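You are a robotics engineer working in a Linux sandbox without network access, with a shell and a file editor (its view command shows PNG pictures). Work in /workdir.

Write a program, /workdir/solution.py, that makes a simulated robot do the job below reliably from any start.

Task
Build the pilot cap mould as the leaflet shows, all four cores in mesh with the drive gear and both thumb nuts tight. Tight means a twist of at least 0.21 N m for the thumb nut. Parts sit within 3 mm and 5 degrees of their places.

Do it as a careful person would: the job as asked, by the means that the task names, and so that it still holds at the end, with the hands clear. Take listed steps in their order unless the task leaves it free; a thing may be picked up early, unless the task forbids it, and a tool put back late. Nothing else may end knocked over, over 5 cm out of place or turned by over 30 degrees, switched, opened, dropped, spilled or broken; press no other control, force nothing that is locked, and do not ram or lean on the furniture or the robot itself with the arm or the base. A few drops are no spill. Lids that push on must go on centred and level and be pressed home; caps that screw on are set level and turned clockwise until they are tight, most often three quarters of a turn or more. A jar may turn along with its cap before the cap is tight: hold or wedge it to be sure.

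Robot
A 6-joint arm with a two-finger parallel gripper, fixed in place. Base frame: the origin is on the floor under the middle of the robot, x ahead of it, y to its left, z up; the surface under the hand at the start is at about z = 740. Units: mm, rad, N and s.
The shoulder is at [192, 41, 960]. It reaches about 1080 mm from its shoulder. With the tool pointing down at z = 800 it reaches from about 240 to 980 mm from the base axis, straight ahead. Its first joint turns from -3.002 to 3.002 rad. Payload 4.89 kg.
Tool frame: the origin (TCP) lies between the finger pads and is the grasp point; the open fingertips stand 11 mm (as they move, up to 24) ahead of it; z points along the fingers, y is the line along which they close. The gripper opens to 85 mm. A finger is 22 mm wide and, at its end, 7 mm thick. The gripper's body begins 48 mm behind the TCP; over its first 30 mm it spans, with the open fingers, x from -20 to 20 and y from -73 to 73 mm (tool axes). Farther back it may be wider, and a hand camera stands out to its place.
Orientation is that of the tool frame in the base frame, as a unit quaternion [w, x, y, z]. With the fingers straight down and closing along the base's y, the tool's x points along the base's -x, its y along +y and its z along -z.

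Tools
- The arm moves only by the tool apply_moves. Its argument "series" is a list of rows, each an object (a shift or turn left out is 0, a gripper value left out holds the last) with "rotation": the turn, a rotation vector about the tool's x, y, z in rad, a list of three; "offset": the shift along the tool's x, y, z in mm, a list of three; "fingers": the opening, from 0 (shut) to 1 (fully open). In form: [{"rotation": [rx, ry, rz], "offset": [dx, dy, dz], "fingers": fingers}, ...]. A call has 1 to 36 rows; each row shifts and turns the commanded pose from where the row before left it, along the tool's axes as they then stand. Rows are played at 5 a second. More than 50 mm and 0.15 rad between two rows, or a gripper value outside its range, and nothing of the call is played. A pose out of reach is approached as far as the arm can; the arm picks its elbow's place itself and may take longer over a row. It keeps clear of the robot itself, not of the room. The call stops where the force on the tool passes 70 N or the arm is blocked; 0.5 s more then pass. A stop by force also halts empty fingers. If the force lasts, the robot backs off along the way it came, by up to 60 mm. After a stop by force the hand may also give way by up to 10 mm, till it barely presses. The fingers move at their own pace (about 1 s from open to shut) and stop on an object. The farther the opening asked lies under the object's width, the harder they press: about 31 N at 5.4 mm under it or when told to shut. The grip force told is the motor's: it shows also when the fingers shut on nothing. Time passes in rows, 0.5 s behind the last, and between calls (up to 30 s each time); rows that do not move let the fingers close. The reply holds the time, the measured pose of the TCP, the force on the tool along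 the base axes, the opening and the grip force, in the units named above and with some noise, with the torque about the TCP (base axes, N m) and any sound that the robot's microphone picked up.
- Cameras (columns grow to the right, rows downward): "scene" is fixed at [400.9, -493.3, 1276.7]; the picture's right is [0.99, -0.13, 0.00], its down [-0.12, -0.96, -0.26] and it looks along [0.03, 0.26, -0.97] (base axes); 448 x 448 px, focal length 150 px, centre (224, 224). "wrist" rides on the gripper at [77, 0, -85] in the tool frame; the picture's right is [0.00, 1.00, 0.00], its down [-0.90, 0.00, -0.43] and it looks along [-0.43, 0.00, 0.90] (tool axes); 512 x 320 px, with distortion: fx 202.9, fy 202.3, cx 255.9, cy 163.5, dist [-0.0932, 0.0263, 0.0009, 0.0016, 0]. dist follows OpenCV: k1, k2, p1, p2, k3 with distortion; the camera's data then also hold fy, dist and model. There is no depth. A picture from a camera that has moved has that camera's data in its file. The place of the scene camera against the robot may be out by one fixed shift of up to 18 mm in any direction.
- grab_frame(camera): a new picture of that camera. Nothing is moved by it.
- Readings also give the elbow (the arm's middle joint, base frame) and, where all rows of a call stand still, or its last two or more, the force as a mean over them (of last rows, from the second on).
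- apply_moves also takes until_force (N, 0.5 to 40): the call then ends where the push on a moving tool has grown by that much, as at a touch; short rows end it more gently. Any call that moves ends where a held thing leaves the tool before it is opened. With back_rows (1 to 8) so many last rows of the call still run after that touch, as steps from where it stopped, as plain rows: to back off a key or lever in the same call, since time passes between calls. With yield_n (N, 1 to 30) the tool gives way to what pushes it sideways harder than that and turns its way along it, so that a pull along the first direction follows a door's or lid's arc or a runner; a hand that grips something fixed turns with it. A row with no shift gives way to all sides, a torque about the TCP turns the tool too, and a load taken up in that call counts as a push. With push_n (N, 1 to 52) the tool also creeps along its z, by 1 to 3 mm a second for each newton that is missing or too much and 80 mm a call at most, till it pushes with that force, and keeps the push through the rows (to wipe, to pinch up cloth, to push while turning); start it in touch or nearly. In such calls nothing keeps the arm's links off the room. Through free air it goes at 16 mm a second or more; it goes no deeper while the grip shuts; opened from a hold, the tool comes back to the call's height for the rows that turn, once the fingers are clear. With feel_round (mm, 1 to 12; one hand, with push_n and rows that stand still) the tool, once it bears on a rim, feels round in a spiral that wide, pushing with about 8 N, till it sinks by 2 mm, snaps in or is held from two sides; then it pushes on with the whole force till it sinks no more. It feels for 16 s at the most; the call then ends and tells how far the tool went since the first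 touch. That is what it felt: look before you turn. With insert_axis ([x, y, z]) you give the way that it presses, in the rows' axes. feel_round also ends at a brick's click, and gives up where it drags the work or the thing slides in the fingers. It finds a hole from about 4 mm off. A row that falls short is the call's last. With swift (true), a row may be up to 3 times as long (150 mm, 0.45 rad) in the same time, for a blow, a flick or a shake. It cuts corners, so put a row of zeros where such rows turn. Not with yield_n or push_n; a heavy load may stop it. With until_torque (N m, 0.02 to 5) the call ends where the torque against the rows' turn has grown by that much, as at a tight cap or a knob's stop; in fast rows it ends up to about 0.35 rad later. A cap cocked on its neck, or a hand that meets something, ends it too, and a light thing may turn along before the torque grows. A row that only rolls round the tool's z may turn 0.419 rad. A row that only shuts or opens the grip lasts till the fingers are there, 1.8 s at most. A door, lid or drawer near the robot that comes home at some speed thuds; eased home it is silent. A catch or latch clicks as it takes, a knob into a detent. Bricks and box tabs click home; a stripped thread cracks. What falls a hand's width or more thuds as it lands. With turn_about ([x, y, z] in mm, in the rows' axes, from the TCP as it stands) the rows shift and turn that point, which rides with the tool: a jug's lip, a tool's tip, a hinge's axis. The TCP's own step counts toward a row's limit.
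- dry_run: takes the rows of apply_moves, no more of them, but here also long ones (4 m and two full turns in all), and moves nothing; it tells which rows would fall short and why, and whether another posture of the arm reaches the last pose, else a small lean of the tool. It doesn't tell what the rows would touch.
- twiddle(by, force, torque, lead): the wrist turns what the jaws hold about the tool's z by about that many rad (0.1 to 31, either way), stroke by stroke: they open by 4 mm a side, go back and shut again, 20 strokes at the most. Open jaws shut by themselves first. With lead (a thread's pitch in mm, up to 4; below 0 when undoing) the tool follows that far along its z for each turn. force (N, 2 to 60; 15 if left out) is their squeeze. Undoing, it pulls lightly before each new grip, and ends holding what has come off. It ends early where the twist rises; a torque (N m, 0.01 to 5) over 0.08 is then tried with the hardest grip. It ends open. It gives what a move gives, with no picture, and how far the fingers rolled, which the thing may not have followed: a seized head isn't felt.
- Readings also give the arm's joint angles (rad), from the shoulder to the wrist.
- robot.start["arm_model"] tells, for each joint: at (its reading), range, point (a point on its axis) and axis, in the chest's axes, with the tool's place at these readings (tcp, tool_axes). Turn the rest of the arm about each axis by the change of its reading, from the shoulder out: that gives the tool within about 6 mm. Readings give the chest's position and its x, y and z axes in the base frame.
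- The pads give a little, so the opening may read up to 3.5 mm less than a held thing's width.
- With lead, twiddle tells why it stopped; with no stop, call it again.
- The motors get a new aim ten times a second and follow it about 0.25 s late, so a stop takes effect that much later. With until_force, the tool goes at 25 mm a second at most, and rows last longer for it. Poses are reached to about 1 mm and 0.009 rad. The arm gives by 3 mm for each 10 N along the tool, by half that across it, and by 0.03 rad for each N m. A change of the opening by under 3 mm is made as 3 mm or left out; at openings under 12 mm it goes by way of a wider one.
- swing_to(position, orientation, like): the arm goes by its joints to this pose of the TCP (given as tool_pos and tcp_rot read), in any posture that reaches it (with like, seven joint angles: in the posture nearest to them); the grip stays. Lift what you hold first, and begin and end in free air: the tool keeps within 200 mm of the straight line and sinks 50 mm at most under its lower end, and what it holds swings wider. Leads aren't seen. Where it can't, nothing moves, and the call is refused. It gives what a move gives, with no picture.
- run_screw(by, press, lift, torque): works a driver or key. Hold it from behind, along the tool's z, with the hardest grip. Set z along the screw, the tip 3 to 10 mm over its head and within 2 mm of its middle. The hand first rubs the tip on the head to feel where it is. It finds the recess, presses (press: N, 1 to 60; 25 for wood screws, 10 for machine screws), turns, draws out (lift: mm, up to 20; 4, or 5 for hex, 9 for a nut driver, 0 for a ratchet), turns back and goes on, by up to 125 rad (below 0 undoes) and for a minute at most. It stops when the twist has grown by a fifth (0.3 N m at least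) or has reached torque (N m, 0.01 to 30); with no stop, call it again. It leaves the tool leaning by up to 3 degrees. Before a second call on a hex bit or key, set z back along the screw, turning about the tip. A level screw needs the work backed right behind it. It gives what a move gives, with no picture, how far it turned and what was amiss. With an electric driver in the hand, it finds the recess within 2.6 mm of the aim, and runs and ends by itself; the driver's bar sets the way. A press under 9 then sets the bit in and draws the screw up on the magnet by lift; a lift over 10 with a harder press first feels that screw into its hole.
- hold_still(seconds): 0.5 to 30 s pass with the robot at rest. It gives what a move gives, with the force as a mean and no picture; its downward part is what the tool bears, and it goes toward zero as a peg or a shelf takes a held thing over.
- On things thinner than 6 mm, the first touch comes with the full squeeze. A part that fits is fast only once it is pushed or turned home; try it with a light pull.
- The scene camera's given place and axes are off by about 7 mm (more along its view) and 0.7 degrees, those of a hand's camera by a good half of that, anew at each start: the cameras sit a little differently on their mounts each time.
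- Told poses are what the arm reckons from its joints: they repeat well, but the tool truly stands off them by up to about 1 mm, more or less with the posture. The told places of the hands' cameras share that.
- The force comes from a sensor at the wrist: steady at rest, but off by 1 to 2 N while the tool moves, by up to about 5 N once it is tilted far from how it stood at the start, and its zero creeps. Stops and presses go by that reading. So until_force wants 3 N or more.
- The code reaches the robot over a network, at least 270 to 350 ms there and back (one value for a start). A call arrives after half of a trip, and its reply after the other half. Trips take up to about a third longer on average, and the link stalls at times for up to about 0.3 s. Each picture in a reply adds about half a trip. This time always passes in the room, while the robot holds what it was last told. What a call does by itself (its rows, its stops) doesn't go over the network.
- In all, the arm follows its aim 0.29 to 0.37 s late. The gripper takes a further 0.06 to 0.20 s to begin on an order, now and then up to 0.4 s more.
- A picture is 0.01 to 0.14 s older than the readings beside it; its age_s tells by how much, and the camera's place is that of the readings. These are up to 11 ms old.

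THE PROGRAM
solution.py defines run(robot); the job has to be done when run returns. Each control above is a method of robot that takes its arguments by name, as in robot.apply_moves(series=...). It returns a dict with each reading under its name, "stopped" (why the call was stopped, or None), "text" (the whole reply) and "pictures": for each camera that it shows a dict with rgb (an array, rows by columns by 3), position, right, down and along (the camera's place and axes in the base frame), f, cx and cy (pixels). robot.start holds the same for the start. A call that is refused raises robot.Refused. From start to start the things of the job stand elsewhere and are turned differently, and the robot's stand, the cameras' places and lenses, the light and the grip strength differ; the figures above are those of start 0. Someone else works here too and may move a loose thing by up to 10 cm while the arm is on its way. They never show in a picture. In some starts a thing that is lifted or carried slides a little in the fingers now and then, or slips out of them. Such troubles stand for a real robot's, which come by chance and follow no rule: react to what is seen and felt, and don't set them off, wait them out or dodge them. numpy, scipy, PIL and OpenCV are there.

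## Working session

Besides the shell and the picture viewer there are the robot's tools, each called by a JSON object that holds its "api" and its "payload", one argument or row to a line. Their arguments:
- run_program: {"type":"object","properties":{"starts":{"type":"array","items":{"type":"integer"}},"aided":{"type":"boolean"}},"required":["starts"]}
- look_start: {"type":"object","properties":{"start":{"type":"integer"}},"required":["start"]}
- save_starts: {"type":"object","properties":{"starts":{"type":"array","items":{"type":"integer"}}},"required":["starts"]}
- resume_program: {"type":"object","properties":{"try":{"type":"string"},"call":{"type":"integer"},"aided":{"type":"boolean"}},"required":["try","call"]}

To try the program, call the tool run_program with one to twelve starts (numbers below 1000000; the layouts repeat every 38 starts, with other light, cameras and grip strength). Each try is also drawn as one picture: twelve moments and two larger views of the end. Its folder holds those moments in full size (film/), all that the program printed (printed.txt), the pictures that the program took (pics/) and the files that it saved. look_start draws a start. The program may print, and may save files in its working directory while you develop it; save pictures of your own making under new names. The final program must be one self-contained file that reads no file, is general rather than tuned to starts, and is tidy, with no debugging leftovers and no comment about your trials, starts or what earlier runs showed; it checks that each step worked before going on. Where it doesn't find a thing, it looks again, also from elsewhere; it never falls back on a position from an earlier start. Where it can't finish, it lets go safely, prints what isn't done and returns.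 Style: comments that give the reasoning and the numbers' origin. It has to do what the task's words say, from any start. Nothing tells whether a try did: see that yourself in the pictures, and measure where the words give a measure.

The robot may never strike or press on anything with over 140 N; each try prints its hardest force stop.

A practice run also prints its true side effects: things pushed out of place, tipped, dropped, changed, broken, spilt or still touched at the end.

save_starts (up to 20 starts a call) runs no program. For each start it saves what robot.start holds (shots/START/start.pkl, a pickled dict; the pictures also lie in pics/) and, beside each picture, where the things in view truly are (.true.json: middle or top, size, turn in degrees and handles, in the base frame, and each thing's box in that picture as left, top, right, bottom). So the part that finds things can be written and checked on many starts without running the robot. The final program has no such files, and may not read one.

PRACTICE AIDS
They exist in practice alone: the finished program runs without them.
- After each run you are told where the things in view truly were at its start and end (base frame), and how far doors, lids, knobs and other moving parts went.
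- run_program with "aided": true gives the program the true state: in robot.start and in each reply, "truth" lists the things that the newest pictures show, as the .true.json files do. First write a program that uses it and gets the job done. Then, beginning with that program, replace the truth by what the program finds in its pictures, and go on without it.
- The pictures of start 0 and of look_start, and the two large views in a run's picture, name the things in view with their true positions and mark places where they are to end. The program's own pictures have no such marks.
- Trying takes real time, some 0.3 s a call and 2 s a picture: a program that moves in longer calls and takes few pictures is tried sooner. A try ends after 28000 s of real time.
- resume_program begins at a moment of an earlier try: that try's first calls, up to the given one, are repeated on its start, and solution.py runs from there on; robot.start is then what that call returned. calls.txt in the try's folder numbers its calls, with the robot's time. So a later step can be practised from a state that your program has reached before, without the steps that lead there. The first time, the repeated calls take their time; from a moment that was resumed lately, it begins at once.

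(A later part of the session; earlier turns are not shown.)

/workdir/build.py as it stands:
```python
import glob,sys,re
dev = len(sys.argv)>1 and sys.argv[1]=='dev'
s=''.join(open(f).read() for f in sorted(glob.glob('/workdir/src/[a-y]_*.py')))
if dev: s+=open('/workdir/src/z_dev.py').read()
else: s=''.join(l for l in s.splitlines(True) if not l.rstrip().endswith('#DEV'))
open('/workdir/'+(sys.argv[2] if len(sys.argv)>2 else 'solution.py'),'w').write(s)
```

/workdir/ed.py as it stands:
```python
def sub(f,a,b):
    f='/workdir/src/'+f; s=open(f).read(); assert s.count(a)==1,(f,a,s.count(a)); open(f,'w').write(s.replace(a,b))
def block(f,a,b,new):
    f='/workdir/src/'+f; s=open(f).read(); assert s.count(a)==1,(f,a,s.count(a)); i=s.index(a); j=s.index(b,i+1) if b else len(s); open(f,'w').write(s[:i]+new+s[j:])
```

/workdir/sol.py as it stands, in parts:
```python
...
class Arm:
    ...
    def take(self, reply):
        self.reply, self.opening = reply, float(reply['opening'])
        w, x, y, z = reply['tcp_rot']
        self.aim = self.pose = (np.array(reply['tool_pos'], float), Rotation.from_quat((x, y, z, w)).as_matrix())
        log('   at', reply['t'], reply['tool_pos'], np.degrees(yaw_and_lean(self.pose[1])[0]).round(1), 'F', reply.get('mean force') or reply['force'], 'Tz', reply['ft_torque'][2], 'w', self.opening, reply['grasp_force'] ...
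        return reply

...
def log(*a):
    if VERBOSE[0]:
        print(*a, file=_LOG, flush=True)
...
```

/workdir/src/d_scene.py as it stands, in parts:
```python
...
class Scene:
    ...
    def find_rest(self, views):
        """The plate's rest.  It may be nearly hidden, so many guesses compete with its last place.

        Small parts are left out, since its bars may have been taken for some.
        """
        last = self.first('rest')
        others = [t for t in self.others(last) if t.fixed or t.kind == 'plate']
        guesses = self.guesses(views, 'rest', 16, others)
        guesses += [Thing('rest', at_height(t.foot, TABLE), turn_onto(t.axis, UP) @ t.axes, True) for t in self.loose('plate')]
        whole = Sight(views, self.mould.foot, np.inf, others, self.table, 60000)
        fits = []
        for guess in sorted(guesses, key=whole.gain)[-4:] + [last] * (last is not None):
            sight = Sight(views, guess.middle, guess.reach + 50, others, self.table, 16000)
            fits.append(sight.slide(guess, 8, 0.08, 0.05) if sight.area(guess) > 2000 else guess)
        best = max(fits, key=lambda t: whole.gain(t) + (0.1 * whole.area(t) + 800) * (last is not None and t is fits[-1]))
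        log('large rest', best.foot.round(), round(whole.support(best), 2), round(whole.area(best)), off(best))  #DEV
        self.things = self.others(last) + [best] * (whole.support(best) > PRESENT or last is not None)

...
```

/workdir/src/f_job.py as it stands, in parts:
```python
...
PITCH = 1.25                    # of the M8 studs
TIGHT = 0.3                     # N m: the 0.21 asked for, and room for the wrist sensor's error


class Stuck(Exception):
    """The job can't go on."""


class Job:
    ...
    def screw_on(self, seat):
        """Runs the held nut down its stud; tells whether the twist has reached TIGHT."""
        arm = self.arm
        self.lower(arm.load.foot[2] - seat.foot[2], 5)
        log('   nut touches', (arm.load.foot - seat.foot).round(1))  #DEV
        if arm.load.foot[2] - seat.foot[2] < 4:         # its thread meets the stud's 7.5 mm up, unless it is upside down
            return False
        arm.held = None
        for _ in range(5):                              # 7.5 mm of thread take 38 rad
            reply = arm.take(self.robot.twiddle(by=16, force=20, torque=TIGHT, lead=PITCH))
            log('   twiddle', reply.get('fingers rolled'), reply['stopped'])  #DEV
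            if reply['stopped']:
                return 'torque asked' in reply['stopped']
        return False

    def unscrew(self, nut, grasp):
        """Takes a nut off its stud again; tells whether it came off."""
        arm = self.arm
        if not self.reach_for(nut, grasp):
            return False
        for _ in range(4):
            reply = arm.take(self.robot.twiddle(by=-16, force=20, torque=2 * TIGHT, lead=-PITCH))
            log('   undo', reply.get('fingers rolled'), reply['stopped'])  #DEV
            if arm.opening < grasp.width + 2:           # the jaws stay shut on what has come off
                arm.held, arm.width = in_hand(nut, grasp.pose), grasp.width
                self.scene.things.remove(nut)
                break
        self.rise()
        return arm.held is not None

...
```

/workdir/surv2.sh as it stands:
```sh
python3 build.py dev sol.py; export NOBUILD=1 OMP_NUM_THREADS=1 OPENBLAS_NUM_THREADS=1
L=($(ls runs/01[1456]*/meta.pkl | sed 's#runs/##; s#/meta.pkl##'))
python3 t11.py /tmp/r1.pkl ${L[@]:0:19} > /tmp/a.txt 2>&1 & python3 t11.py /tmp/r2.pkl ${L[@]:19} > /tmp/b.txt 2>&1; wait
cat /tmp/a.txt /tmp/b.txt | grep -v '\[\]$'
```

View /workdir/v/a.png

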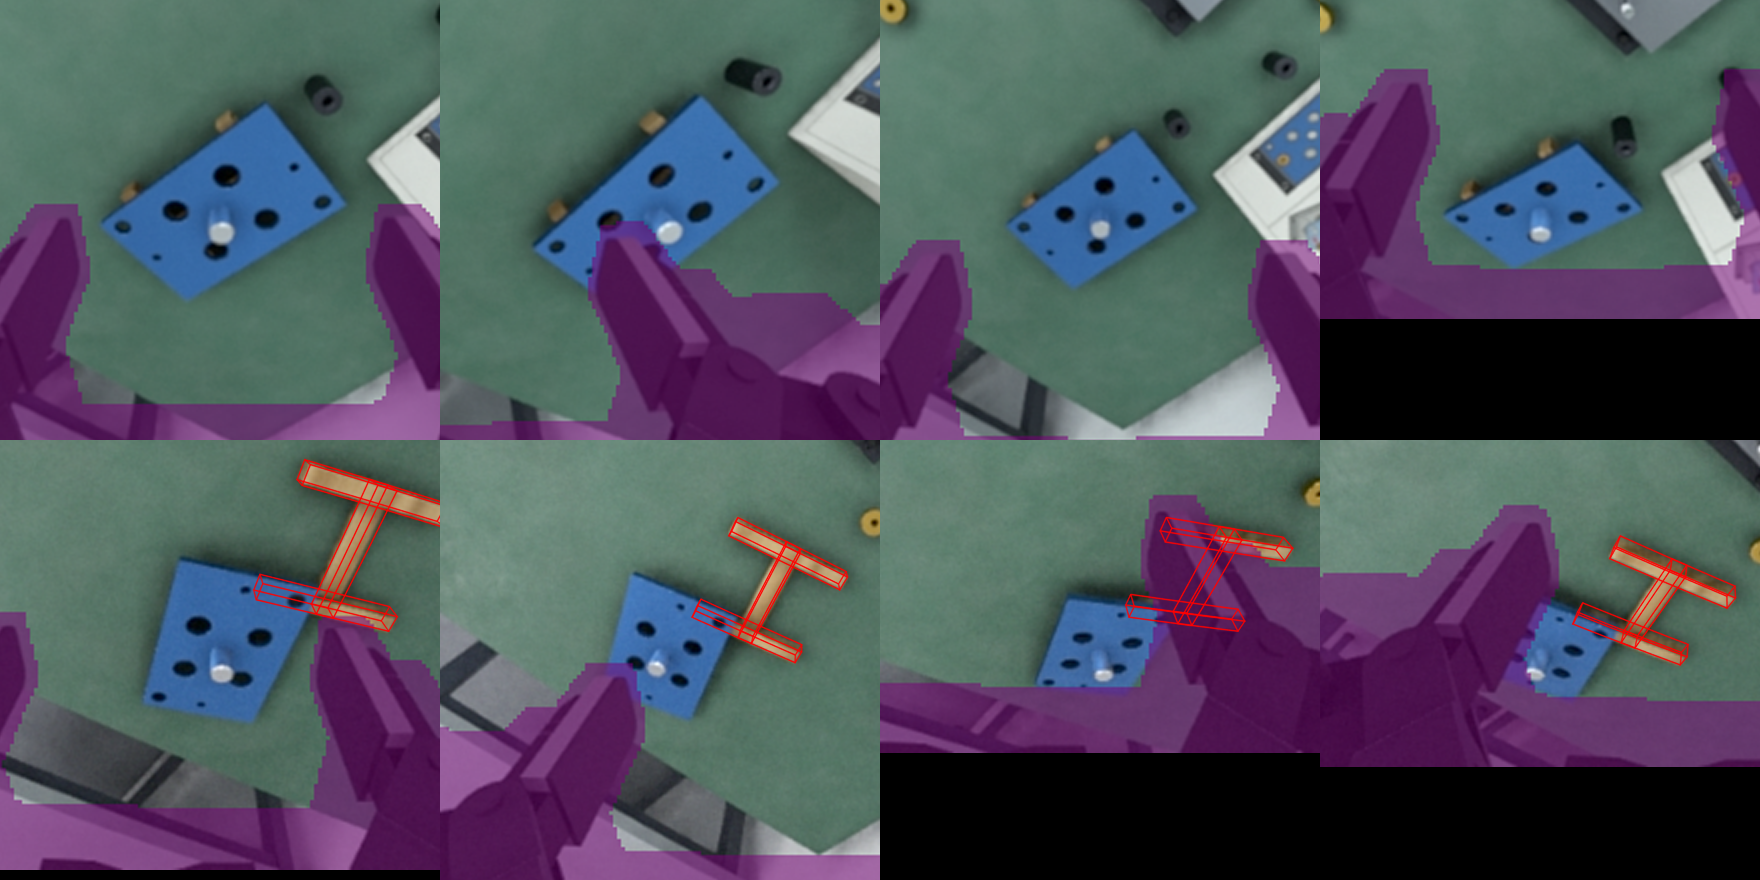

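```bash
cd /workdir; sed -i 's/\[best\] \* (whole.support(best) > PRESENT or last is not None)/[best] * (whole.support(best) > 0.1 or last is not None)/' src/d_scene.py; n=$(grep -n "lowered core (1.8" runs/016_start28/log.txt | head -1 | cut -d: -f1); sed -n "$((n-22)),$((n+32))p" runs/016_start28/log.txt | grep -v "   route" | cut -c1-140 | grep -v "^   at.*F.*w 2[0-9.]* [0-9.]* $"; echo; grep -n -A70 "^seated plate" runs/016_start35/log.txt | grep "large\|CHANGED\|inspect\|pick\|last look" | cut -c1-150; echo;  grep -n -B8 -A12 "DROPPED bush" runs/016_start36/log.txt | cut -c1-170
```

```text
   at 608.9 [741.0, 153.3, 862.9] 50.1 F [0.0, 0.1, 0.0] Tz 0.04 w 46.4 0.1 
   pic 71 call 268 
   last look [0.9 1.  0. ] 0.6 0.62 1253 ERR [ 4.1  1.5 -2.9] t8
   at 612.4 [741.0, 153.5, 818.1] 50.1 F [0.0, 0.3, -0.2] Tz 0.01 w 46.4 0.1 
   pic 72 call 271 held ERR [ 1.5  1.3 -3.9] t6
   pic 73 call 275 held ERR [ 2.5 -1.5 -3.2] t6
   at 637.0 [536.3, -230.1, 852.1] -39.8 F [0.5, 0.0, -2.0] Tz 0.02 w 23.6 37.8 stopped in row 3: the force on the tool changed by as much a
   lowered core (0, 0) 20.6 [-0.3  0.2]
   pushed 20.2 [0.2 0.2] [-0.6 -0.3 -5.9]
   at 645.1 [534.4, -228.4, 852.2] -39.8 F [0.1, 0.3, -3.2] Tz 0.01 w 23.6 38.2 stopped in row 10: the force on the tool changed by as much 
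   lowered core (1.8, 0) 20.7 [ 2.5 -0.5]
   pushed 20.7 [ 2.4 -0.5] [-1.4 -0.  -3.3]
   at 653.3 [537.1, -231.0, 851.8] -40.3 F [-0.2, 0.7, -3.1] Tz 0.0 w 23.6 37.3 stopped in row 9: the force on the tool changed by as much a
   lowered core (-1.8, 0) 20.3 [-0.9  0.1]
   pushed 20.0 [-1.2 -0.2] [-1.4  0.  -2.2]
   at 661.7 [534.5, -231.5, 852.0] -39.7 F [0.5, 0.7, -3.0] Tz 0.02 w 23.6 38.2 stopped in row 10: the force on the tool changed by as much 
   lowered core (0, 2) 20.5 [ 0.9 -2.5]
   pushed 20.3 [ 0.3 -2.3] [-0.7  0.6 -3.2]
   at 669.8 [537.5, -228.3, 852.1] -39.6 F [-0.3, 0.2, -3.2] Tz 0.01 w 23.6 37.5 stopped in row 9: the force on the tool changed by as much 
   lowered core (0, -2) 20.6 [0.  2.4]
   pushed 20.5 [-0.1  2.5] [-0.5 -0.3 -5.3]
   at 677.8 [533.5, -227.3, 852.2] -40.2 F [-0.1, 0.6, -3.2] Tz 0.02 w 23.6 37.9 stopped in row 9: the force on the tool changed by as much 
   lowered core (3.5, 0) 20.7 [4.1 0.2]
   pushed 20.6 [3.9 0.2] [-0.7  0.4 -3.5]
   at 686.3 [538.3, -231.7, 851.6] -39.6 F [-0.2, 0.4, -3.5] Tz 0.02 w 23.6 37.5 stopped in row 10: the force on the tool changed by as much
   lowered core (-3.5, 0) 20.1 [-2.6 -0.1]
   pushed 19.6 [-3.  -0.3] [-0.5  0.1 -5.1]

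750-large rest [ 856. -459.  740.] 0.9
783-   reconsider nut 0.0 [ 815. -588.  748.] [('nut', 3.14, 0.58), ('nut', 0.0, 0.48)] CHANGED
788-   reconsider gear 1.57 [ 828. -559.  766.] [('nut', 0.0, 0.12), ('nut', 3.14, 0.11)] CHANGED
791-   reconsider nut 1.57 [ 859. -639.  754.] [('nut', 1.57, 0.61), ('nut', 1.57, 0.54)] CHANGED
793-inspect nut [ 494. -229.  748.]
804-pick nut cost 0 w 28 50 swing 0.0 tilt 0 ERR [0.2 0.2 0. ] t0
809-   last look [ 5.1 -3.4  0. ] -0.95 -0.95 987 ERR [ 5.3 -3.2  0. ] t0

193-   at 189.7 [822.9, -68.0, 785.0] -9.9 F [-0.1, 1.0, 0.0] Tz 0.02 w 52.0 0.0 
194-   at 191.9 [822.9, -68.0, 785.2] -9.9 F [-0.06, 1.06, 0.5] Tz 0.01 w 29.2 42.0 
195-   pic 33 call 86 held ERR [0. 0. 0.] t0
196-   at 194.7 [823.0, -68.1, 830.1] -9.9 F [0.5, 0.3, -1.4] Tz 0.0 w 29.2 42.3 
197-   at 196.7 [822.8, -68.1, 913.2] -9.9 F [0.2, 0.9, -1.7] Tz 0.01 w 29.2 41.7 
198-   route 8
199-   NOTE ['heard: thud']
200-   at 199.6 [644.5, -228.1, 914.2] -70.0 F [0.8, 1.3, 0.0] Tz 0.01 w 0.0 30.6 stopped in row 9: the held thing left the tool; the commanded pose is now the measured o
201:DROPPED bush [ 644. -228.  883.] stopped in row 9: the held thing left the tool; the commanded pose is now the measured one
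202-   at 201.3 [644.6, -228.0, 914.1] -70.0 F [0.66, 1.14, 0.33] Tz 0.02 w 0.0 30.7 
203-   route 1
204-   at 202.8 [644.6, -228.0, 914.1] -70.0 F [0.6, 1.2, 0.2] Tz 0.01 w 0.0 31.0 
205-   at 210.8 [645.0, -228.3, 809.4] -70.0 F [-0.1, 0.7, 0.6] Tz 0.02 w 0.0 30.9 
206-   at 214.6 [644.7, -228.5, 795.8] -70.0 F [0.1, 0.5, 0.9] Tz 0.02 w 0.0 31.3 
207-seated bush False -5.4 [0.1, 0.5, 0.9] ERR none
208-   at 216.9 [644.4, -228.3, 891.6] -70.0 F [0.0, 0.5, -0.4] Tz 0.0 w 0.0 30.7 
209-EVENT take_out bush -5.416780755299442
210-   route 2
211-   at 218.7 [681.8, -296.8, 879.2] -61.5 F [-0.2, 0.8, 0.2] Tz 0.01 w 81.2 0.1 
212-   pic 34 call 96 
213-   route 10
```

```bash
cd /workdir; cat > solution.py <<'E'
def run(robot):
    for i in range(3):
        r = robot.twiddle(by=16, force=20, torque=0.25, lead=1.25)
        print('tw', r['t'], r.get('fingers rolled'), r['stopped'], r['tool_pos'])
        if r['stopped']: break
    def turn():
        t = robot.grab_frame(camera='wrist').get('truth') or []
        return [(u['centre'], u.get('turn_deg', u.get('yaw')), {k: v for k, v in u.items() if 'turn' in k}) for u in t if u['name'] == 'thumb nut' and u['centre'][2] > 800]
    print(turn())
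    r = robot.apply_moves(series=[{'fingers': 0}, {}, {}]); print(r['opening'], r['grasp_force'], r['ft_torque'])
    out = []
    for i in range(16):
        r = robot.apply_moves(series=[{'rotation': [0, 0, 0.02]}, {}, {}]); out.append(r['ft_torque'][2])
    print('on', out, turn())
    out = []
    for i in range(24):
        r = robot.apply_moves(series=[{'rotation': [0, 0, -0.02]}, {}, {}]); out.append(r['ft_torque'][2])
    print('off', out, turn())
E
```

```text
(no output)
```

{"api": "resume_program", "payload": {
  "try": "016_start30",
  "call": 555,
  "aided": true
}}

```text
start 30: the program ran to its end; ended at 1547 s after 45 calls; force stops 0; side effects: pm nut1 is still touched; picture: runs/017_start30/film.png
truly, at the start (base frame, mm): bronze bush middle [429.0, 148.0, 754.0], turned -148.0 degrees; geared core middle [816.0, 46.0, 780.0], turned -156.0 degrees; bronze bush middle [413.0, -67.0, 754.0], turned -132.0 degrees; geared core middle [541.0, -25.0, 780.0], turned -70.0 degrees; bronze bush middle [416.0, -145.0, 754.0], turned 161.0 degrees; geared core middle [763.0, -96.0, 780.0], turned -171.0 degrees; bronze bush middle [555.0, 216.0, 754.0], turned 159.0 degrees; geared core middle [559.0, 91.0, 780.0], turned -84.0 degrees; drive gear middle [354.0, -271.0, 753.0], turned 169.0 degrees; guide pillar middle [636.0, 31.0, 796.0], turned -91.0 degrees; black spacer middle [721.0, -225.0, 759.0], turned -112.0 degrees; guide pillar middle [700.0, 30.0, 796.0], turned -91.0 degrees; black spacer middle [539.0, -464.0, 759.0], turned -88.0 degrees; stripper plate middle [691.0, -551.0, 776.0], turned -57.0 degrees; thumb nut middle [475.0, -506.0, 748.0], turned -5.0 degrees; thumb nut middle [715.0, -318.0, 748.0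], turned 62.0 degrees
truly, at the end (base frame, mm): geared core middle [534.0, -170.0, 793.0], turned -161.0 degrees; geared core middle [595.0, -170.0, 793.0], turned -72.0 degrees; geared core middle [534.0, -231.0, 793.0], turned -131.0 degrees; geared core middle [595.0, -231.0, 793.0], turned -88.0 degrees; guide pillar middle [613.0, -118.0, 798.0], turned -121.0 degrees; guide pillar middle [517.0, -282.0, 798.0], turned -141.0 degrees; stripper plate middle [565.0, -200.0, 824.0], turned -90.0 degrees; thumb nut middle [475.0, -506.0, 748.0], turned -5.0 degrees; thumb nut middle [565.0, -118.0, 823.0], turned 46.0 degrees; core holder middle [668.0, 90.0, 754.0], turned -91.0 degrees; leaflet middle [920.0, -226.0, 873.0], turned -92.0 degrees; plate rest middle [682.0, -481.0, 749.0], turned -72.0 degrees
tw 1481.2 6.091 the twist at the wrist rose to the torque asked for [564.4, -118.2, 845.1]
[([565.0, -118.0, 823.0], 41.0, {})]
27.2 20.7 [0.24, -0.15, 0.02]
on [0.28, 0.23, 0.16, 0.24, 0.22, 0.15, 0.17, 0.19, 0.19, 0.2, 0.18, 0.11, 0.14, 0.16, 0.12, 0.11] [([565.0, -118.0, 823.0], 39.0, {})]
off [-0.11, -0.07, -0.03, -0.09, -0.07, -0.06, -0.03, -0.02, -0.04, -0.02, 0.0, 0.04, 0.02, 0.06, -0.05, -0.06, -0.1, -0.12, -0.09, -0.17, -0.19, -0.22, -0.15, -0.1] [([565.0, -118.0, 823.0], 46.0, {})]
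```

```bash
cd /workdir; python3 - <<'E'
from ed import *
block('f_job.py',"TIGHT = 0.3 ","\n\nclass Stuck","""TIGHT = 0.25                    # N m: the 0.21 asked for, and twice the wrist sensor's noise
FIRM = 0.3                      # N m for a last stroke; a grip of only 20 N slips on the nut before that
""")
block('f_job.py',"        for _ in range(5):                              # 7.5 mm","    def unscrew",'''        for torque in (TIGHT,) * 4 + (TIGHT - 0.02,) * 2:       # 7.5 mm of thread take 38 rad
            stopped = arm.take(self.robot.twiddle(by=16, force=20, torque=torque, lead=PITCH))['stopped']
            log('   twiddle', arm.reply.get('fingers rolled'), stopped)  #DEV
            if stopped:
                break
        if 'torque asked' not in (stopped or ''):
            return False
        arm.take(self.robot.twiddle(by=0.3, force=20, torque=FIRM, lead=PITCH))
        log('   firm', arm.reply.get('fingers rolled'), arm.reply['stopped'])  #DEV
        return True

''')
sub('f_job.py',"torque=2 * TIGHT, lead=-PITCH","torque=2 * FIRM, lead=-PITCH")
E
cat > solution.py <<'E'
def run(robot):
    def turn():
        t = robot.grab_frame(camera='wrist').get('truth') or []
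        return [u.get('turn_deg', u.get('yaw')) for u in t if u['name'] == 'thumb nut' and u['centre'][2] > 800]
    for by, torque in ((16, 0.23), (0.3, 0.25), (0.3, 0.3), (0.3, 0.3), (1, 0.3), (0.3, 0.25)):
        r = robot.twiddle(by=by, force=20, torque=torque, lead=1.25)
        print('tw', by, torque, r['t'], r.get('fingers rolled'), r['stopped'], r['tool_pos'], r['opening'], turn())
E
```

```text
(no output)
```

{"api": "resume_program", "payload": {
  "try": "016_start30",
  "call": 555,
  "aided": true
}}

```text
start 30: the program ran to its end; ended at 1531 s after 12 calls; force stops 0; side effects: none; picture: runs/018_start30/film.png
truly, at the start (base frame, mm): bronze bush middle [429.0, 148.0, 754.0], turned -148.0 degrees; geared core middle [816.0, 46.0, 780.0], turned -156.0 degrees; bronze bush middle [413.0, -67.0, 754.0], turned -132.0 degrees; geared core middle [541.0, -25.0, 780.0], turned -70.0 degrees; bronze bush middle [416.0, -145.0, 754.0], turned 161.0 degrees; geared core middle [763.0, -96.0, 780.0], turned -171.0 degrees; bronze bush middle [555.0, 216.0, 754.0], turned 159.0 degrees; geared core middle [559.0, 91.0, 780.0], turned -84.0 degrees; drive gear middle [354.0, -271.0, 753.0], turned 169.0 degrees; guide pillar middle [636.0, 31.0, 796.0], turned -91.0 degrees; black spacer middle [721.0, -225.0, 759.0], turned -112.0 degrees; guide pillar middle [700.0, 30.0, 796.0], turned -91.0 degrees; black spacer middle [539.0, -464.0, 759.0], turned -88.0 degrees; stripper plate middle [691.0, -551.0, 776.0], turned -57.0 degrees; thumb nut middle [475.0, -506.0, 748.0], turned -5.0 degrees; thumb nut middle [715.0, -318.0, 748.0], turned 62.0 degrees
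truly, at the end (base frame, mm): geared core middle [534.0, -170.0, 793.0], turned -161.0 degrees; geared core middle [595.0, -170.0, 793.0], turned -72.0 degrees; geared core middle [534.0, -231.0, 793.0], turned -131.0 degrees; geared core middle [595.0, -231.0, 793.0], turned -88.0 degrees; guide pillar middle [613.0, -118.0, 798.0], turned -121.0 degrees; black spacer middle [565.0, -118.0, 787.0], turned -127.0 degrees; guide pillar middle [517.0, -282.0, 798.0], turned -141.0 degrees; stripper plate middle [565.0, -200.0, 824.0], turned -90.0 degrees; thumb nut middle [475.0, -506.0, 748.0], turned -5.0 degrees; thumb nut middle [565.0, -118.0, 823.0], turned 40.0 degrees; core holder middle [668.0, 90.0, 754.0], turned -91.0 degrees; leaflet middle [920.0, -226.0, 873.0], turned -92.0 degrees; plate rest middle [682.0, -481.0, 749.0], turned -72.0 degrees
tw 16 0.23 1481.2 6.074 the twist at the wrist rose to the torque asked for [564.5, -118.2, 845.1] 41.6 [41.0]
tw 0.3 0.25 1494.5 0.0 the twist at the wrist rose to the torque asked for [564.5, -118.2, 845.1] 41.6 [41.0]
tw 0.3 0.3 1501.3 0.297 None [564.6, -118.3, 845.1] 41.2 [40.0]
tw 0.3 0.3 1507.6 0.297 None [564.3, -118.4, 845.1] 42.8 [40.0]
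tw 1 0.3 1516.4 0.995 None [564.2, -118.1, 845.2] 41.6 [40.0]
tw 0.3 0.25 1530.5 0.297 None [564.3, -118.1, 845.3] 42.0 [40.0]
```

```bash
cd /workdir; python3 - <<'E'
from ed import *
sub('f_job.py',"for torque in (TIGHT,) * 4 + (TIGHT - 0.02,) * 2:       # 7.5 mm of thread take 38 rad","""# 7.5 mm of thread take 38 rad.  Fingers that roll on after that are slipping, so less is asked of them.
        for torque in (TIGHT,) * 3 + (TIGHT - 0.015,) * 2 + (TIGHT - 0.03,) * 3:""")
E
time bash surv2.sh
```

```text
014_start17 23 ['MISS nut [ 648 -676  748] t0']
real	7m31.055s
user	14m9.776s
sys	0m3.454s
```

```bash
cd /workdir; python3 build.py dev; df -h /workdir | tail -1; du -sh runs
```

```text
/dev/vda        252G  4.0G   78G   5% /
2.1G	runs
```

{"api": "run_program", "payload": {
  "starts": [62,64,74,38,40,41,51,56,61,65,44,50],
  "aided": true
}}

```text
start 62: the program ran to its end; ended at 1573 s after 511 calls; force stops 0; side effects: none; picture: runs/019_start62/film.png
truly, at the start (base frame, mm): bronze bush middle [492.0, -36.0, 754.0], turned 52.0 degrees; geared core middle [868.0, 28.0, 780.0], turned -121.0 degrees; bronze bush middle [781.0, -128.0, 754.0], turned 133.0 degrees; geared core middle [643.0, 57.0, 780.0], turned 9.0 degrees; bronze bush middle [776.0, -438.0, 754.0], turned -113.0 degrees; geared core middle [767.0, -270.0, 780.0], turned 26.0 degrees; bronze bush middle [480.0, -360.0, 754.0], turned 60.0 degrees; geared core middle [586.0, -275.0, 788.0], turned 0.0 degrees; drive gear middle [499.0, -612.0, 753.0], turned -125.0 degrees; guide pillar middle [598.0, -182.0, 796.0], turned -87.0 degrees; black spacer middle [372.0, -684.0, 759.0], turned 162.0 degrees; guide pillar middle [662.0, -178.0, 796.0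], turned -87.0 degrees; black spacer middle [837.0, -573.0, 759.0], turned 157.0 degrees; stripper plate middle [652.0, -767.0, 771.0], turned 74.0 degrees; thumb nut middle [573.0, -722.0, 748.0], turned 43.0 degrees; thumb nut middle [500.0, -686.0, 748.0], turned 148.0 degrees
truly, at the end (base frame, mm): geared core middle [584.0, -430.0, 793.0], turned -124.0 degrees; geared core middle [584.0, -370.0, 793.0], turned -6.0 degrees; geared core middle [645.0, -430.0, 793.0], turned 126.0 degrees; geared core middle [645.0, -370.0, 793.0], turned 115.0 degrees; guide pillar middle [663.0, -318.0, 798.0], turned -27.0 degrees; guide pillar middle [567.0, -482.0, 798.0], turned -37.0 degrees; stripper plate middle [615.0, -401.0, 824.0], turned -90.0 degrees; thumb nut middle [615.0, -482.0, 823.0], turned -138.0 degrees; thumb nut middle [615.0, -318.0, 823.0], turned 145.0 degrees; plate rest middle [752.0, -696.0, 749.0], turned -88.0 degrees; core holder middle [626.0, -120.0, 754.0], turned -87.0 degrees; leaflet middle [965.0, -320.0, 873.0], turned -97.0 degrees
The mould is built and both thumb nuts are tight.

start 64: the program ran to its end; ended at 1544 s after 490 calls; force stops 0; side effects: none; picture: runs/019_start64/film.png
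truly, at the start (base frame, mm): bronze bush middle [555.0, 43.0, 754.0], turned 144.0 degrees; geared core middle [783.0, -2.0, 780.0], turned -45.0 degrees; bronze bush middle [704.0, -224.0, 754.0], turned 175.0 degrees; geared core middle [591.0, -184.0, 788.0], turned -133.0 degrees; bronze bush middle [428.0, 52.0, 754.0], turned -169.0 degrees; geared core middle [693.0, 155.0, 780.0], turned -41.0 degrees; bronze bush middle [700.0, -351.0, 754.0], turned 165.0 degrees; geared core middle [465.0, -87.0, 780.0], turned -113.0 degrees; drive gear middle [429.0, -320.0, 753.0], turned -36.0 degrees; guide pillar middle [633.0, -75.0, 796.0], turned -90.0 degrees; black spacer middle [478.0, -738.0, 759.0], turned 63.0 degrees; guide pillar middle [697.0, -75.0, 796.0], turned -90.0 degrees; black spacer middle [500.0, -504.0, 759.0], turned -28.0 degrees; stripper plate middle [658.0, -599.0, 776.0], turned -175.0 degrees; thumb nut middle [439.0, -411.0, 748.0], turned -45.0 degrees; thumb nut middle [443.0, -629.0, 748.0], turned 26.0 degrees
truly, at the end (base frame, mm): geared core middle [535.0, -270.0, 793.0], turned -165.0 degrees; geared core middle [595.0, -270.0, 793.0], turned -24.0 degrees; geared core middle [534.0, -331.0, 793.0], turned -54.0 degrees; geared core middle [595.0, -331.0, 793.0], turned -143.0 degrees; guide pillar middle [613.0, -218.0, 798.0], turned -110.0 degrees; guide pillar middle [517.0, -382.0, 798.0], turned -50.0 degrees; stripper plate middle [565.0, -301.0, 824.0], turned -90.0 degrees; thumb nut middle [565.0, -218.0, 823.0], turned -78.0 degrees; thumb nut middle [565.0, -382.0, 823.0], turned 13.0 degrees; leaflet middle [900.0, -279.0, 873.0], turned -76.0 degrees; plate rest middle [711.0, -646.0, 749.0], turned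 -94.0 degrees; core holder middle [665.0, -15.0, 754.0], turned -90.0 degrees
The mould is built and both thumb nuts are tight.

start 74: the program ran to its end; ended at 1557 s after 497 calls; force stops 0; side effects: none; picture: runs/019_start74/film.png
truly, at the start (base frame, mm): bronze bush middle [460.0, 91.0, 754.0], turned -109.0 degrees; geared core middle [424.0, 181.0, 780.0], turned -146.0 degrees; bronze bush middle [823.0, -70.0, 754.0], turned 69.0 degrees; geared core middle [578.0, 273.0, 780.0], turned 11.0 degrees; bronze bush middle [588.0, 76.0, 754.0], turned 20.0 degrees; geared core middle [550.0, -78.0, 788.0], turned -126.0 degrees; bronze bush middle [425.0, -53.0, 754.0], turned 125.0 degrees; geared core middle [593.0, 173.0, 780.0], turned 155.0 degrees; drive gear middle [584.0, -548.0, 753.0], turned -24.0 degrees; guide pillar middle [685.0, -15.0, 796.0], turned -88.0 degrees; black spacer middle [757.0, -256.0, 759.0], turned -123.0 degrees; black spacer middle [467.0, -350.0, 759.0], turned 3.0 degrees; stripper plate middle [826.0, -575.0, 776.0], turned 60.0 degrees; thumb nut middle [483.0, -496.0, 748.0], turned 45.0 degrees; thumb nut middle [550.0, -410.0, 748.0], turned 26.0 degrees
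truly, at the end (base frame, mm): geared core middle [585.0, -169.0, 793.0], turned 160.0 degrees; geared core middle [585.0, -230.0, 793.0], turned -6.0 degrees; geared core middle [646.0, -169.0, 793.0], turned -27.0 degrees; geared core middle [646.0, -230.0, 793.0], turned 141.0 degrees; guide pillar middle [663.0, -118.0, 798.0], turned -28.0 degrees; guide pillar middle [567.0, -282.0, 798.0], turned -48.0 degrees; black spacer middle [615.0, -282.0, 787.0], turned -52.0 degrees; stripper plate middle [615.0, -199.0, 824.0], turned -90.0 degrees; thumb nut middle [615.0, -282.0, 823.0], turned 25.0 degrees; thumb nut middle [615.0, -118.0, 823.0], turned 12.0 degrees; plate rest middle [765.0, -528.0, 749.0], turned -78.0 degrees; core holder middle [715.0, 46.0, 754.0], turned -88.0 degrees; leaflet middle [967.0, -220.0, 873.0], turned -89.0 degrees
The mould is built and both thumb nuts are tight.

start 38: the program ran to its end; ended at 1651 s after 561 calls; force stops 0; side effects: none; picture: runs/019_start38/film.png
truly, at the start (base frame, mm): bronze bush middle [689.0, 202.0, 754.0], turned -39.0 degrees; geared core middle [809.0, -7.0, 780.0], turned 149.0 degrees; bronze bush middle [476.0, -216.0, 754.0], turned -159.0 degrees; geared core middle [765.0, 223.0, 780.0], turned -12.0 degrees; bronze bush middle [504.0, -65.0, 754.0], turned -49.0 degrees; geared core middle [730.0, -184.0, 780.0], turned -95.0 degrees; bronze bush middle [842.0, 109.0, 754.0], turned -44.0 degrees; geared core middle [504.0, 89.0, 780.0], turned -109.0 degrees; drive gear middle [498.0, -576.0, 753.0], turned 107.0 degrees; guide pillar middle [622.0, -18.0, 796.0], turned -92.0 degrees; black spacer middle [505.0, -336.0, 759.0], turned -159.0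 degrees; guide pillar middle [686.0, -20.0, 796.0], turned -92.0 degrees; black spacer middle [733.0, -447.0, 759.0], turned 152.0 degrees; stripper plate middle [733.0, -659.0, 775.0], turned -171.0 degrees; thumb nut middle [486.0, -390.0, 748.0], turned 104.0 degrees; thumb nut middle [507.0, -286.0, 748.0], turned 67.0 degrees
truly, at the end (base frame, mm): geared core middle [645.0, -280.0, 793.0], turned 39.0 degrees; geared core middle [584.0, -280.0, 793.0], turned -32.0 degrees; geared core middle [645.0, -219.0, 793.0], turned 3.0 degrees; geared core middle [584.0, -220.0, 793.0], turned 167.0 degrees; guide pillar middle [663.0, -168.0, 798.0], turned -122.0 degrees; guide pillar middle [567.0, -332.0, 798.0], turned -143.0 degrees; stripper plate middle [614.0, -250.0, 824.0], turned 90.0 degrees; thumb nut middle [615.0, -332.0, 823.0], turned 158.0 degrees; thumb nut middle [615.0, -168.0, 823.0], turned 19.0 degrees; leaflet middle [917.0, -289.0, 873.0], turned -76.0 degrees; plate rest middle [694.0, -632.0, 749.0], turned -83.0 degrees; core holder middle [657.0, 41.0, 754.0], turned -92.0 degrees
The mould is built and both thumb nuts are tight.

start 40: the program ran to its end; ended at 1875 s after 645 calls; force stops 0; side effects: none; picture: runs/019_start40/film.png
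truly, at the start (base frame, mm): bronze bush middle [451.0, 13.0, 754.0], turned 25.0 degrees; geared core middle [757.0, -167.0, 780.0], turned 81.0 degrees; bronze bush middle [398.0, -86.0, 754.0], turned 36.0 degrees; geared core middle [537.0, 156.0, 780.0], turned 115.0 degrees; bronze bush middle [547.0, 65.0, 754.0], turned -66.0 degrees; geared core middle [727.0, 126.0, 783.0], turned 98.0 degrees; bronze bush middle [452.0, -205.0, 754.0], turned 6.0 degrees; geared core middle [693.0, -150.0, 780.0], turned 81.0 degrees; drive gear middle [357.0, -648.0, 753.0], turned -111.0 degrees; guide pillar middle [636.0, -6.0, 796.0], turned -84.0 degrees; black spacer middle [412.0, -322.0, 759.0], turned -35.0 degrees; guide pillar middle [699.0, 1.0, 796.0], turned -84.0 degrees; black spacer middle [398.0, -457.0, 759.0], turned 25.0 degrees; stripper plate middle [678.0, -655.0, 771.0], turned 65.0 degrees; thumb nut middle [715.0, -403.0, 748.0], turned -103.0 degrees; thumb nut middle [496.0, -544.0, 748.0], turned -37.0 degrees
truly, at the end (base frame, mm): geared core middle [595.0, -280.0, 793.0], turned 97.0 degrees; geared core middle [534.0, -220.0, 793.0], turned 96.0 degrees; geared core middle [534.0, -280.0, 793.0], turned 84.0 degrees; geared core middle [595.0, -219.0, 793.0], turned 88.0 degrees; guide pillar middle [613.0, -168.0, 798.0], turned -114.0 degrees; guide pillar middle [517.0, -332.0, 798.0], turned -134.0 degrees; stripper plate middle [565.0, -250.0, 824.0], turned 90.0 degrees; thumb nut middle [565.0, -168.0, 823.0], turned -51.0 degrees; thumb nut middle [565.0, -332.0, 823.0], turned -37.0 degrees; plate rest middle [756.0, -569.0, 749.0], turned -109.0 degrees; leaflet middle [927.0, -196.0, 873.0], turned -96.0 degrees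; core holder middle [661.0, 57.0, 754.0], turned -84.0 degrees
The mould is built and both thumb nuts are tight.

start 41: the program ran to its end; ended at 1894 s after 626 calls; force stops 0; side effects: none; picture: runs/019_start41/film.png
truly, at the start (base frame, mm): bronze bush middle [689.0, 98.0, 754.0], turned 169.0 degrees; geared core middle [773.0, -332.0, 780.0], turned 83.0 degrees; bronze bush middle [552.0, -97.0, 754.0], turned 134.0 degrees; geared core middle [520.0, -172.0, 780.0], turned -163.0 degrees; geared core middle [466.0, -72.0, 780.0], turned -89.0 degrees; bronze bush middle [703.0, -259.0, 754.0], turned -149.0 degrees; geared core middle [829.0, -77.0, 780.0], turned -140.0 degrees; drive gear middle [685.0, -343.0, 753.0], turned -18.0 degrees; guide pillar middle [624.0, -97.0, 796.0], turned -88.0 degrees; black spacer middle [513.0, -618.0, 759.0], turned -5.0 degrees; guide pillar middle [688.0, -94.0, 796.0], turned -88.0 degrees; stripper plate middle [698.0, -716.0, 775.0], turned 51.0 degrees; thumb nut middle [727.0, -422.0, 748.0], turned -38.0 degrees; thumb nut middle [511.0, -777.0, 748.0], turned -38.0 degrees; core holder middle [653.0, -36.0, 754.0], turned -88.0 degrees
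truly, at the end (base frame, mm): geared core middle [534.0, -380.0, 793.0], turned 53.0 degrees; geared core middle [596.0, -319.0, 793.0], turned -119.0 degrees; geared core middle [595.0, -380.0, 793.0], turned 97.0 degrees; geared core middle [535.0, -320.0, 793.0], turned -134.0 degrees; guide pillar middle [613.0, -268.0, 798.0], turned -119.0 degrees; guide pillar middle [517.0, -432.0, 798.0], turned -138.0 degrees; stripper plate middle [565.0, -350.0, 824.0], turned -90.0 degrees; thumb nut middle [565.0, -268.0, 823.0], turned -76.0 degrees; thumb nut middle [565.0, -432.0, 823.0], turned -56.0 degrees; plate rest middle [628.0, -654.0, 749.0], turned -77.0 degrees; leaflet middle [928.0, -362.0, 873.0], turned -94.0 degrees; core holder middle [653.0, -36.0, 754.0], turned -88.0 degrees
The mould is built and both thumb nuts are tight.

start 51: the program ran to its end; ended at 1569 s after 531 calls; force stops 0; side effects: none; picture: runs/019_start51/film.png
truly, at the start (base frame, mm): bronze bush middle [643.0, 235.0, 754.0], turned -27.0 degrees; geared core middle [638.0, 24.0, 780.0], turned -110.0 degrees; bronze bush middle [956.0, 74.0, 754.0], turned -27.0 degrees; geared core middle [612.0, -115.0, 780.0], turned -110.0 degrees; bronze bush middle [573.0, 169.0, 754.0], turned 158.0 degrees; geared core middle [742.0, 67.0, 780.0], turned -84.0 degrees; bronze bush middle [913.0, 0.0, 754.0], turned 13.0 degrees; geared core middle [798.0, 305.0, 780.0], turned 40.0 degrees; drive gear middle [892.0, -149.0, 753.0], turned 121.0 degrees; guide pillar middle [800.0, 87.0, 796.0], turned -94.0 degrees; black spacer middle [952.0, -276.0, 759.0], turned -174.0 degrees; guide pillar middle [863.0, 83.0, 796.0], turned -94.0 degrees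; black spacer middle [800.0, -410.0, 759.0], turned -13.0 degrees; stripper plate middle [607.0, -455.0, 766.0], turned 139.0 degrees; thumb nut middle [888.0, -285.0, 748.0], turned 86.0 degrees; thumb nut middle [625.0, -369.0, 749.0], turned -98.0 degrees
truly, at the end (base frame, mm): geared core middle [796.0, -180.0, 793.0], turned 105.0 degrees; geared core middle [795.0, -119.0, 793.0], turned 145.0 degrees; geared core middle [735.0, -119.0, 793.0], turned 22.0 degrees; geared core middle [735.0, -180.0, 793.0], turned 60.0 degrees; guide pillar middle [813.0, -68.0, 798.0], turned -44.0 degrees; black spacer middle [765.0, -231.0, 787.0], turned 75.0 degrees; guide pillar middle [717.0, -232.0, 798.0], turned -54.0 degrees; stripper plate middle [764.0, -150.0, 824.0], turned 90.0 degrees; thumb nut middle [765.0, -68.0, 823.0], turned 57.0 degrees; thumb nut middle [765.0, -232.0, 823.0], turned -131.0 degrees; plate rest middle [905.0, -450.0, 749.0], turned -90.0 degrees; leaflet middle [1101.0, -169.0, 873.0], turned -87.0 degrees; core holder middle [836.0, 145.0, 754.0], turned -94.0 degrees
The mould is built and both thumb nuts are tight.

start 56: the program ran to its end; ended at 1770 s after 604 calls; force stops 0; side effects: none; picture: runs/019_start56/film.png
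truly, at the start (base frame, mm): bronze bush middle [654.0, -12.0, 754.0], turned -100.0 degrees; geared core middle [908.0, 47.0, 780.0], turned 99.0 degrees; bronze bush middle [553.0, 76.0, 754.0], turned -121.0 degrees; geared core middle [859.0, -162.0, 780.0], turned -53.0 degrees; bronze bush middle [812.0, 175.0, 754.0], turned 95.0 degrees; geared core middle [851.0, -63.0, 780.0], turned 64.0 degrees; bronze bush middle [777.0, 232.0, 754.0], turned 75.0 degrees; geared core middle [784.0, -137.0, 780.0], turned 120.0 degrees; drive gear middle [482.0, -389.0, 753.0], turned 38.0 degrees; guide pillar middle [728.0, -29.0, 796.0], turned -88.0 degrees; black spacer middle [556.0, -548.0, 759.0], turned -26.0 degrees; guide pillar middle [792.0, -27.0, 796.0], turned -88.0 degrees; black spacer middle [538.0, -282.0, 759.0], turned -49.0 degrees; stripper plate middle [862.0, -650.0, 774.0], turned 139.0 degrees; thumb nut middle [504.0, -508.0, 748.0], turned -4.0 degrees; thumb nut middle [709.0, -582.0, 748.0], turned 29.0 degrees
truly, at the end (base frame, mm): geared core middle [635.0, -280.0, 793.0], turned -71.0 degrees; geared core middle [695.0, -280.0, 793.0], turned -33.0 degrees; geared core middle [635.0, -220.0, 793.0], turned -166.0 degrees; geared core middle [696.0, -220.0, 793.0], turned 49.0 degrees; guide pillar middle [713.0, -168.0, 798.0], turned -118.0 degrees; guide pillar middle [617.0, -332.0, 798.0], turned -127.0 degrees; stripper plate middle [666.0, -249.0, 824.0], turned -90.0 degrees; thumb nut middle [665.0, -168.0, 823.0], turned -10.0 degrees; thumb nut middle [665.0, -332.0, 823.0], turned -144.0 degrees; plate rest middle [878.0, -566.0, 749.0], turned -98.0 degrees; leaflet middle [1025.0, -226.0, 873.0], turned -90.0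 degrees; core holder middle [758.0, 32.0, 754.0], turned -88.0 degrees
The mould is built and both thumb nuts are tight.

start 61: the program ran to its end; ended at 1680 s after 554 calls; force stops 0; side effects: none; picture: runs/019_start61/film.png
truly, at the start (base frame, mm): bronze bush middle [860.0, -124.0, 754.0], turned -33.0 degrees; geared core middle [494.0, -50.0, 780.0], turned 132.0 degrees; bronze bush middle [566.0, 82.0, 754.0], turned 123.0 degrees; geared core middle [486.0, -131.0, 780.0], turned -152.0 degrees; bronze bush middle [424.0, -281.0, 754.0], turned 34.0 degrees; geared core middle [771.0, -322.0, 780.0], turned 128.0 degrees; bronze bush middle [501.0, -338.0, 754.0], turned -153.0 degrees; geared core middle [753.0, -247.0, 780.0], turned -117.0 degrees; drive gear middle [562.0, -625.0, 753.0], turned 179.0 degrees; guide pillar middle [698.0, -150.0, 796.0], turned -100.0 degrees; black spacer middle [497.0, -453.0, 759.0], turned 161.0 degrees; guide pillar middle [761.0, -161.0, 796.0], turned -100.0 degrees; black spacer middle [798.0, -430.0, 759.0], turned -24.0 degrees; stripper plate middle [733.0, -658.0, 776.0], turned 95.0 degrees; thumb nut middle [612.0, -813.0, 748.0], turned 148.0 degrees; thumb nut middle [718.0, -820.0, 748.0], turned 66.0 degrees
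truly, at the end (base frame, mm): geared core middle [585.0, -430.0, 793.0], turned -30.0 degrees; geared core middle [585.0, -369.0, 793.0], turned -143.0 degrees; geared core middle [645.0, -370.0, 793.0], turned 149.0 degrees; geared core middle [645.0, -430.0, 793.0], turned -17.0 degrees; guide pillar middle [663.0, -318.0, 798.0], turned -130.0 degrees; guide pillar middle [567.0, -482.0, 798.0], turned -60.0 degrees; stripper plate middle [615.0, -399.0, 824.0], turned -90.0 degrees; thumb nut middle [615.0, -318.0, 823.0], turned -20.0 degrees; thumb nut middle [615.0, -482.0, 823.0], turned 134.0 degrees; plate rest middle [745.0, -705.0, 749.0], turned -92.0 degrees; leaflet middle [940.0, -447.0, 873.0], turned -90.0 degrees; core holder middle [740.0, -97.0, 754.0], turned -100.0 degrees
The mould is built and both thumb nuts are tight.

start 65: the program ran to its end; ended at 1575 s after 521 calls; force stops 0; side effects: none; picture: runs/019_start65/film.png
truly, at the start (base frame, mm): bronze bush middle [540.0, -56.0, 754.0], turned 121.0 degrees; geared core middle [811.0, 148.0, 780.0], turned 147.0 degrees; bronze bush middle [600.0, -92.0, 754.0], turned 29.0 degrees; geared core middle [859.0, 49.0, 780.0], turned -80.0 degrees; bronze bush middle [594.0, -157.0, 754.0], turned -63.0 degrees; geared core middle [431.0, -59.0, 780.0], turned 156.0 degrees; bronze bush middle [769.0, -230.0, 754.0], turned 23.0 degrees; geared core middle [742.0, -201.0, 758.0], turned -35.0 degrees; drive gear middle [752.0, -327.0, 753.0], turned 124.0 degrees; guide pillar middle [680.0, -69.0, 796.0], turned -89.0 degrees; black spacer middle [522.0, -752.0, 759.0], turned -87.0 degrees; guide pillar middle [744.0, -68.0, 796.0], turned -89.0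 degrees; black spacer middle [560.0, -494.0, 759.0], turned -147.0 degrees; stripper plate middle [665.0, -686.0, 776.0], turned -83.0 degrees; thumb nut middle [606.0, -464.0, 748.0], turned -178.0 degrees; thumb nut middle [615.0, -761.0, 748.0], turned 19.0 degrees
truly, at the end (base frame, mm): geared core middle [585.0, -269.0, 793.0], turned 144.0 degrees; geared core middle [646.0, -330.0, 793.0], turned 123.0 degrees; geared core middle [645.0, -269.0, 793.0], turned 164.0 degrees; geared core middle [585.0, -330.0, 793.0], turned -45.0 degrees; guide pillar middle [663.0, -218.0, 798.0], turned -109.0 degrees; guide pillar middle [567.0, -382.0, 798.0], turned -49.0 degrees; stripper plate middle [616.0, -300.0, 824.0], turned -90.0 degrees; thumb nut middle [615.0, -218.0, 823.0], turned -113.0 degrees; thumb nut middle [615.0, -382.0, 823.0], turned 116.0 degrees; plate rest middle [715.0, -639.0, 749.0], turned -92.0 degrees; leaflet middle [967.0, -243.0, 873.0], turned -85.0 degrees; core holder middle [711.0, -9.0, 754.0], turned -89.0 degrees
The mould is built and both thumb nuts are tight.

start 44: the program ran to its end; ended at 1832 s after 629 calls; force stops 0; side effects: none; picture: runs/019_start44/film.png
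truly, at the start (base frame, mm): bronze bush middle [825.0, 36.0, 754.0], turned -91.0 degrees; geared core middle [571.0, 107.0, 780.0], turned -25.0 degrees; bronze bush middle [484.0, 190.0, 754.0], turned 106.0 degrees; geared core middle [643.0, -98.0, 780.0], turned 109.0 degrees; bronze bush middle [848.0, 91.0, 754.0], turned 73.0 degrees; geared core middle [536.0, -55.0, 780.0], turned -120.0 degrees; bronze bush middle [799.0, -229.0, 754.0], turned -8.0 degrees; geared core middle [380.0, 11.0, 780.0], turned -27.0 degrees; drive gear middle [483.0, -203.0, 753.0], turned -51.0 degrees; guide pillar middle [691.0, -20.0, 796.0], turned -89.0 degrees; guide pillar middle [755.0, -19.0, 796.0], turned -89.0 degrees; black spacer middle [522.0, -425.0, 759.0], turned 71.0 degrees; stripper plate middle [740.0, -701.0, 771.0], turned 73.0 degrees; thumb nut middle [463.0, -310.0, 748.0], turned 12.0 degrees; thumb nut middle [697.0, -427.0, 748.0], turned -26.0 degrees; core holder middle [722.0, 41.0, 754.0], turned -89.0 degrees
truly, at the end (base frame, mm): geared core middle [585.0, -219.0, 793.0], turned -35.0 degrees; geared core middle [646.0, -219.0, 793.0], turned 128.0 degrees; geared core middle [646.0, -280.0, 793.0], turned -111.0 degrees; geared core middle [585.0, -280.0, 793.0], turned 50.0 degrees; guide pillar middle [663.0, -168.0, 798.0], turned -119.0 degrees; guide pillar middle [567.0, -332.0, 798.0], turned -133.0 degrees; stripper plate middle [615.0, -250.0, 824.0], turned -90.0 degrees; thumb nut middle [615.0, -332.0, 823.0], turned -50.0 degrees; thumb nut middle [615.0, -168.0, 823.0], turned -54.0 degrees; plate rest middle [730.0, -582.0, 749.0], turned -70.0 degrees; leaflet middle [974.0, -250.0, 873.0], turned -91.0 degrees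; core holder middle [722.0, 41.0, 754.0], turned -89.0 degrees
The mould is built and both thumb nuts are tight.

start 50: the program ran to its end; ended at 1429 s after 481 calls; force stops 0; side effects: none; picture: runs/019_start50/film.png
truly, at the start (base frame, mm): bronze bush middle [510.0, -67.0, 754.0], turned -9.0 degrees; geared core middle [604.0, -44.0, 780.0], turned 117.0 degrees; bronze bush middle [835.0, -52.0, 754.0], turned 88.0 degrees; geared core middle [426.0, -47.0, 780.0], turned 163.0 degrees; bronze bush middle [814.0, -169.0, 754.0], turned -177.0 degrees; geared core middle [544.0, 74.0, 780.0], turned -89.0 degrees; bronze bush middle [868.0, 22.0, 754.0], turned -122.0 degrees; geared core middle [789.0, 174.0, 780.0], turned -14.0 degrees; drive gear middle [470.0, -278.0, 753.0], turned 66.0 degrees; guide pillar middle [683.0, -25.0, 796.0], turned -90.0 degrees; black spacer middle [413.0, -462.0, 759.0], turned 58.0 degrees; guide pillar middle [747.0, -25.0, 796.0], turned -90.0 degrees; black spacer middle [555.0, -539.0, 759.0], turned -169.0 degrees; stripper plate middle [700.0, -504.0, 776.0], turned -72.0 degrees; thumb nut middle [485.0, -411.0, 748.0], turned 135.0 degrees; thumb nut middle [755.0, -238.0, 748.0], turned -40.0 degrees
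truly, at the end (base frame, mm): geared core middle [645.0, -220.0, 793.0], turned 117.0 degrees; geared core middle [645.0, -280.0, 793.0], turned 180.0 degrees; geared core middle [584.0, -220.0, 793.0], turned -99.0 degrees; geared core middle [584.0, -280.0, 793.0], turned -18.0 degrees; guide pillar middle [663.0, -168.0, 798.0], turned -120.0 degrees; guide pillar middle [567.0, -332.0, 798.0], turned -140.0 degrees; stripper plate middle [615.0, -250.0, 824.0], turned 90.0 degrees; thumb nut middle [615.0, -332.0, 823.0], turned 105.0 degrees; thumb nut middle [615.0, -168.0, 823.0], turned -71.0 degrees; plate rest middle [701.0, -504.0, 749.0], turned -72.0 degrees; leaflet middle [981.0, -309.0, 873.0], turned -86.0 degrees; core holder middle [715.0, 35.0, 754.0], turned -90.0 degrees
The mould is built and both thumb nuts are tight.
```

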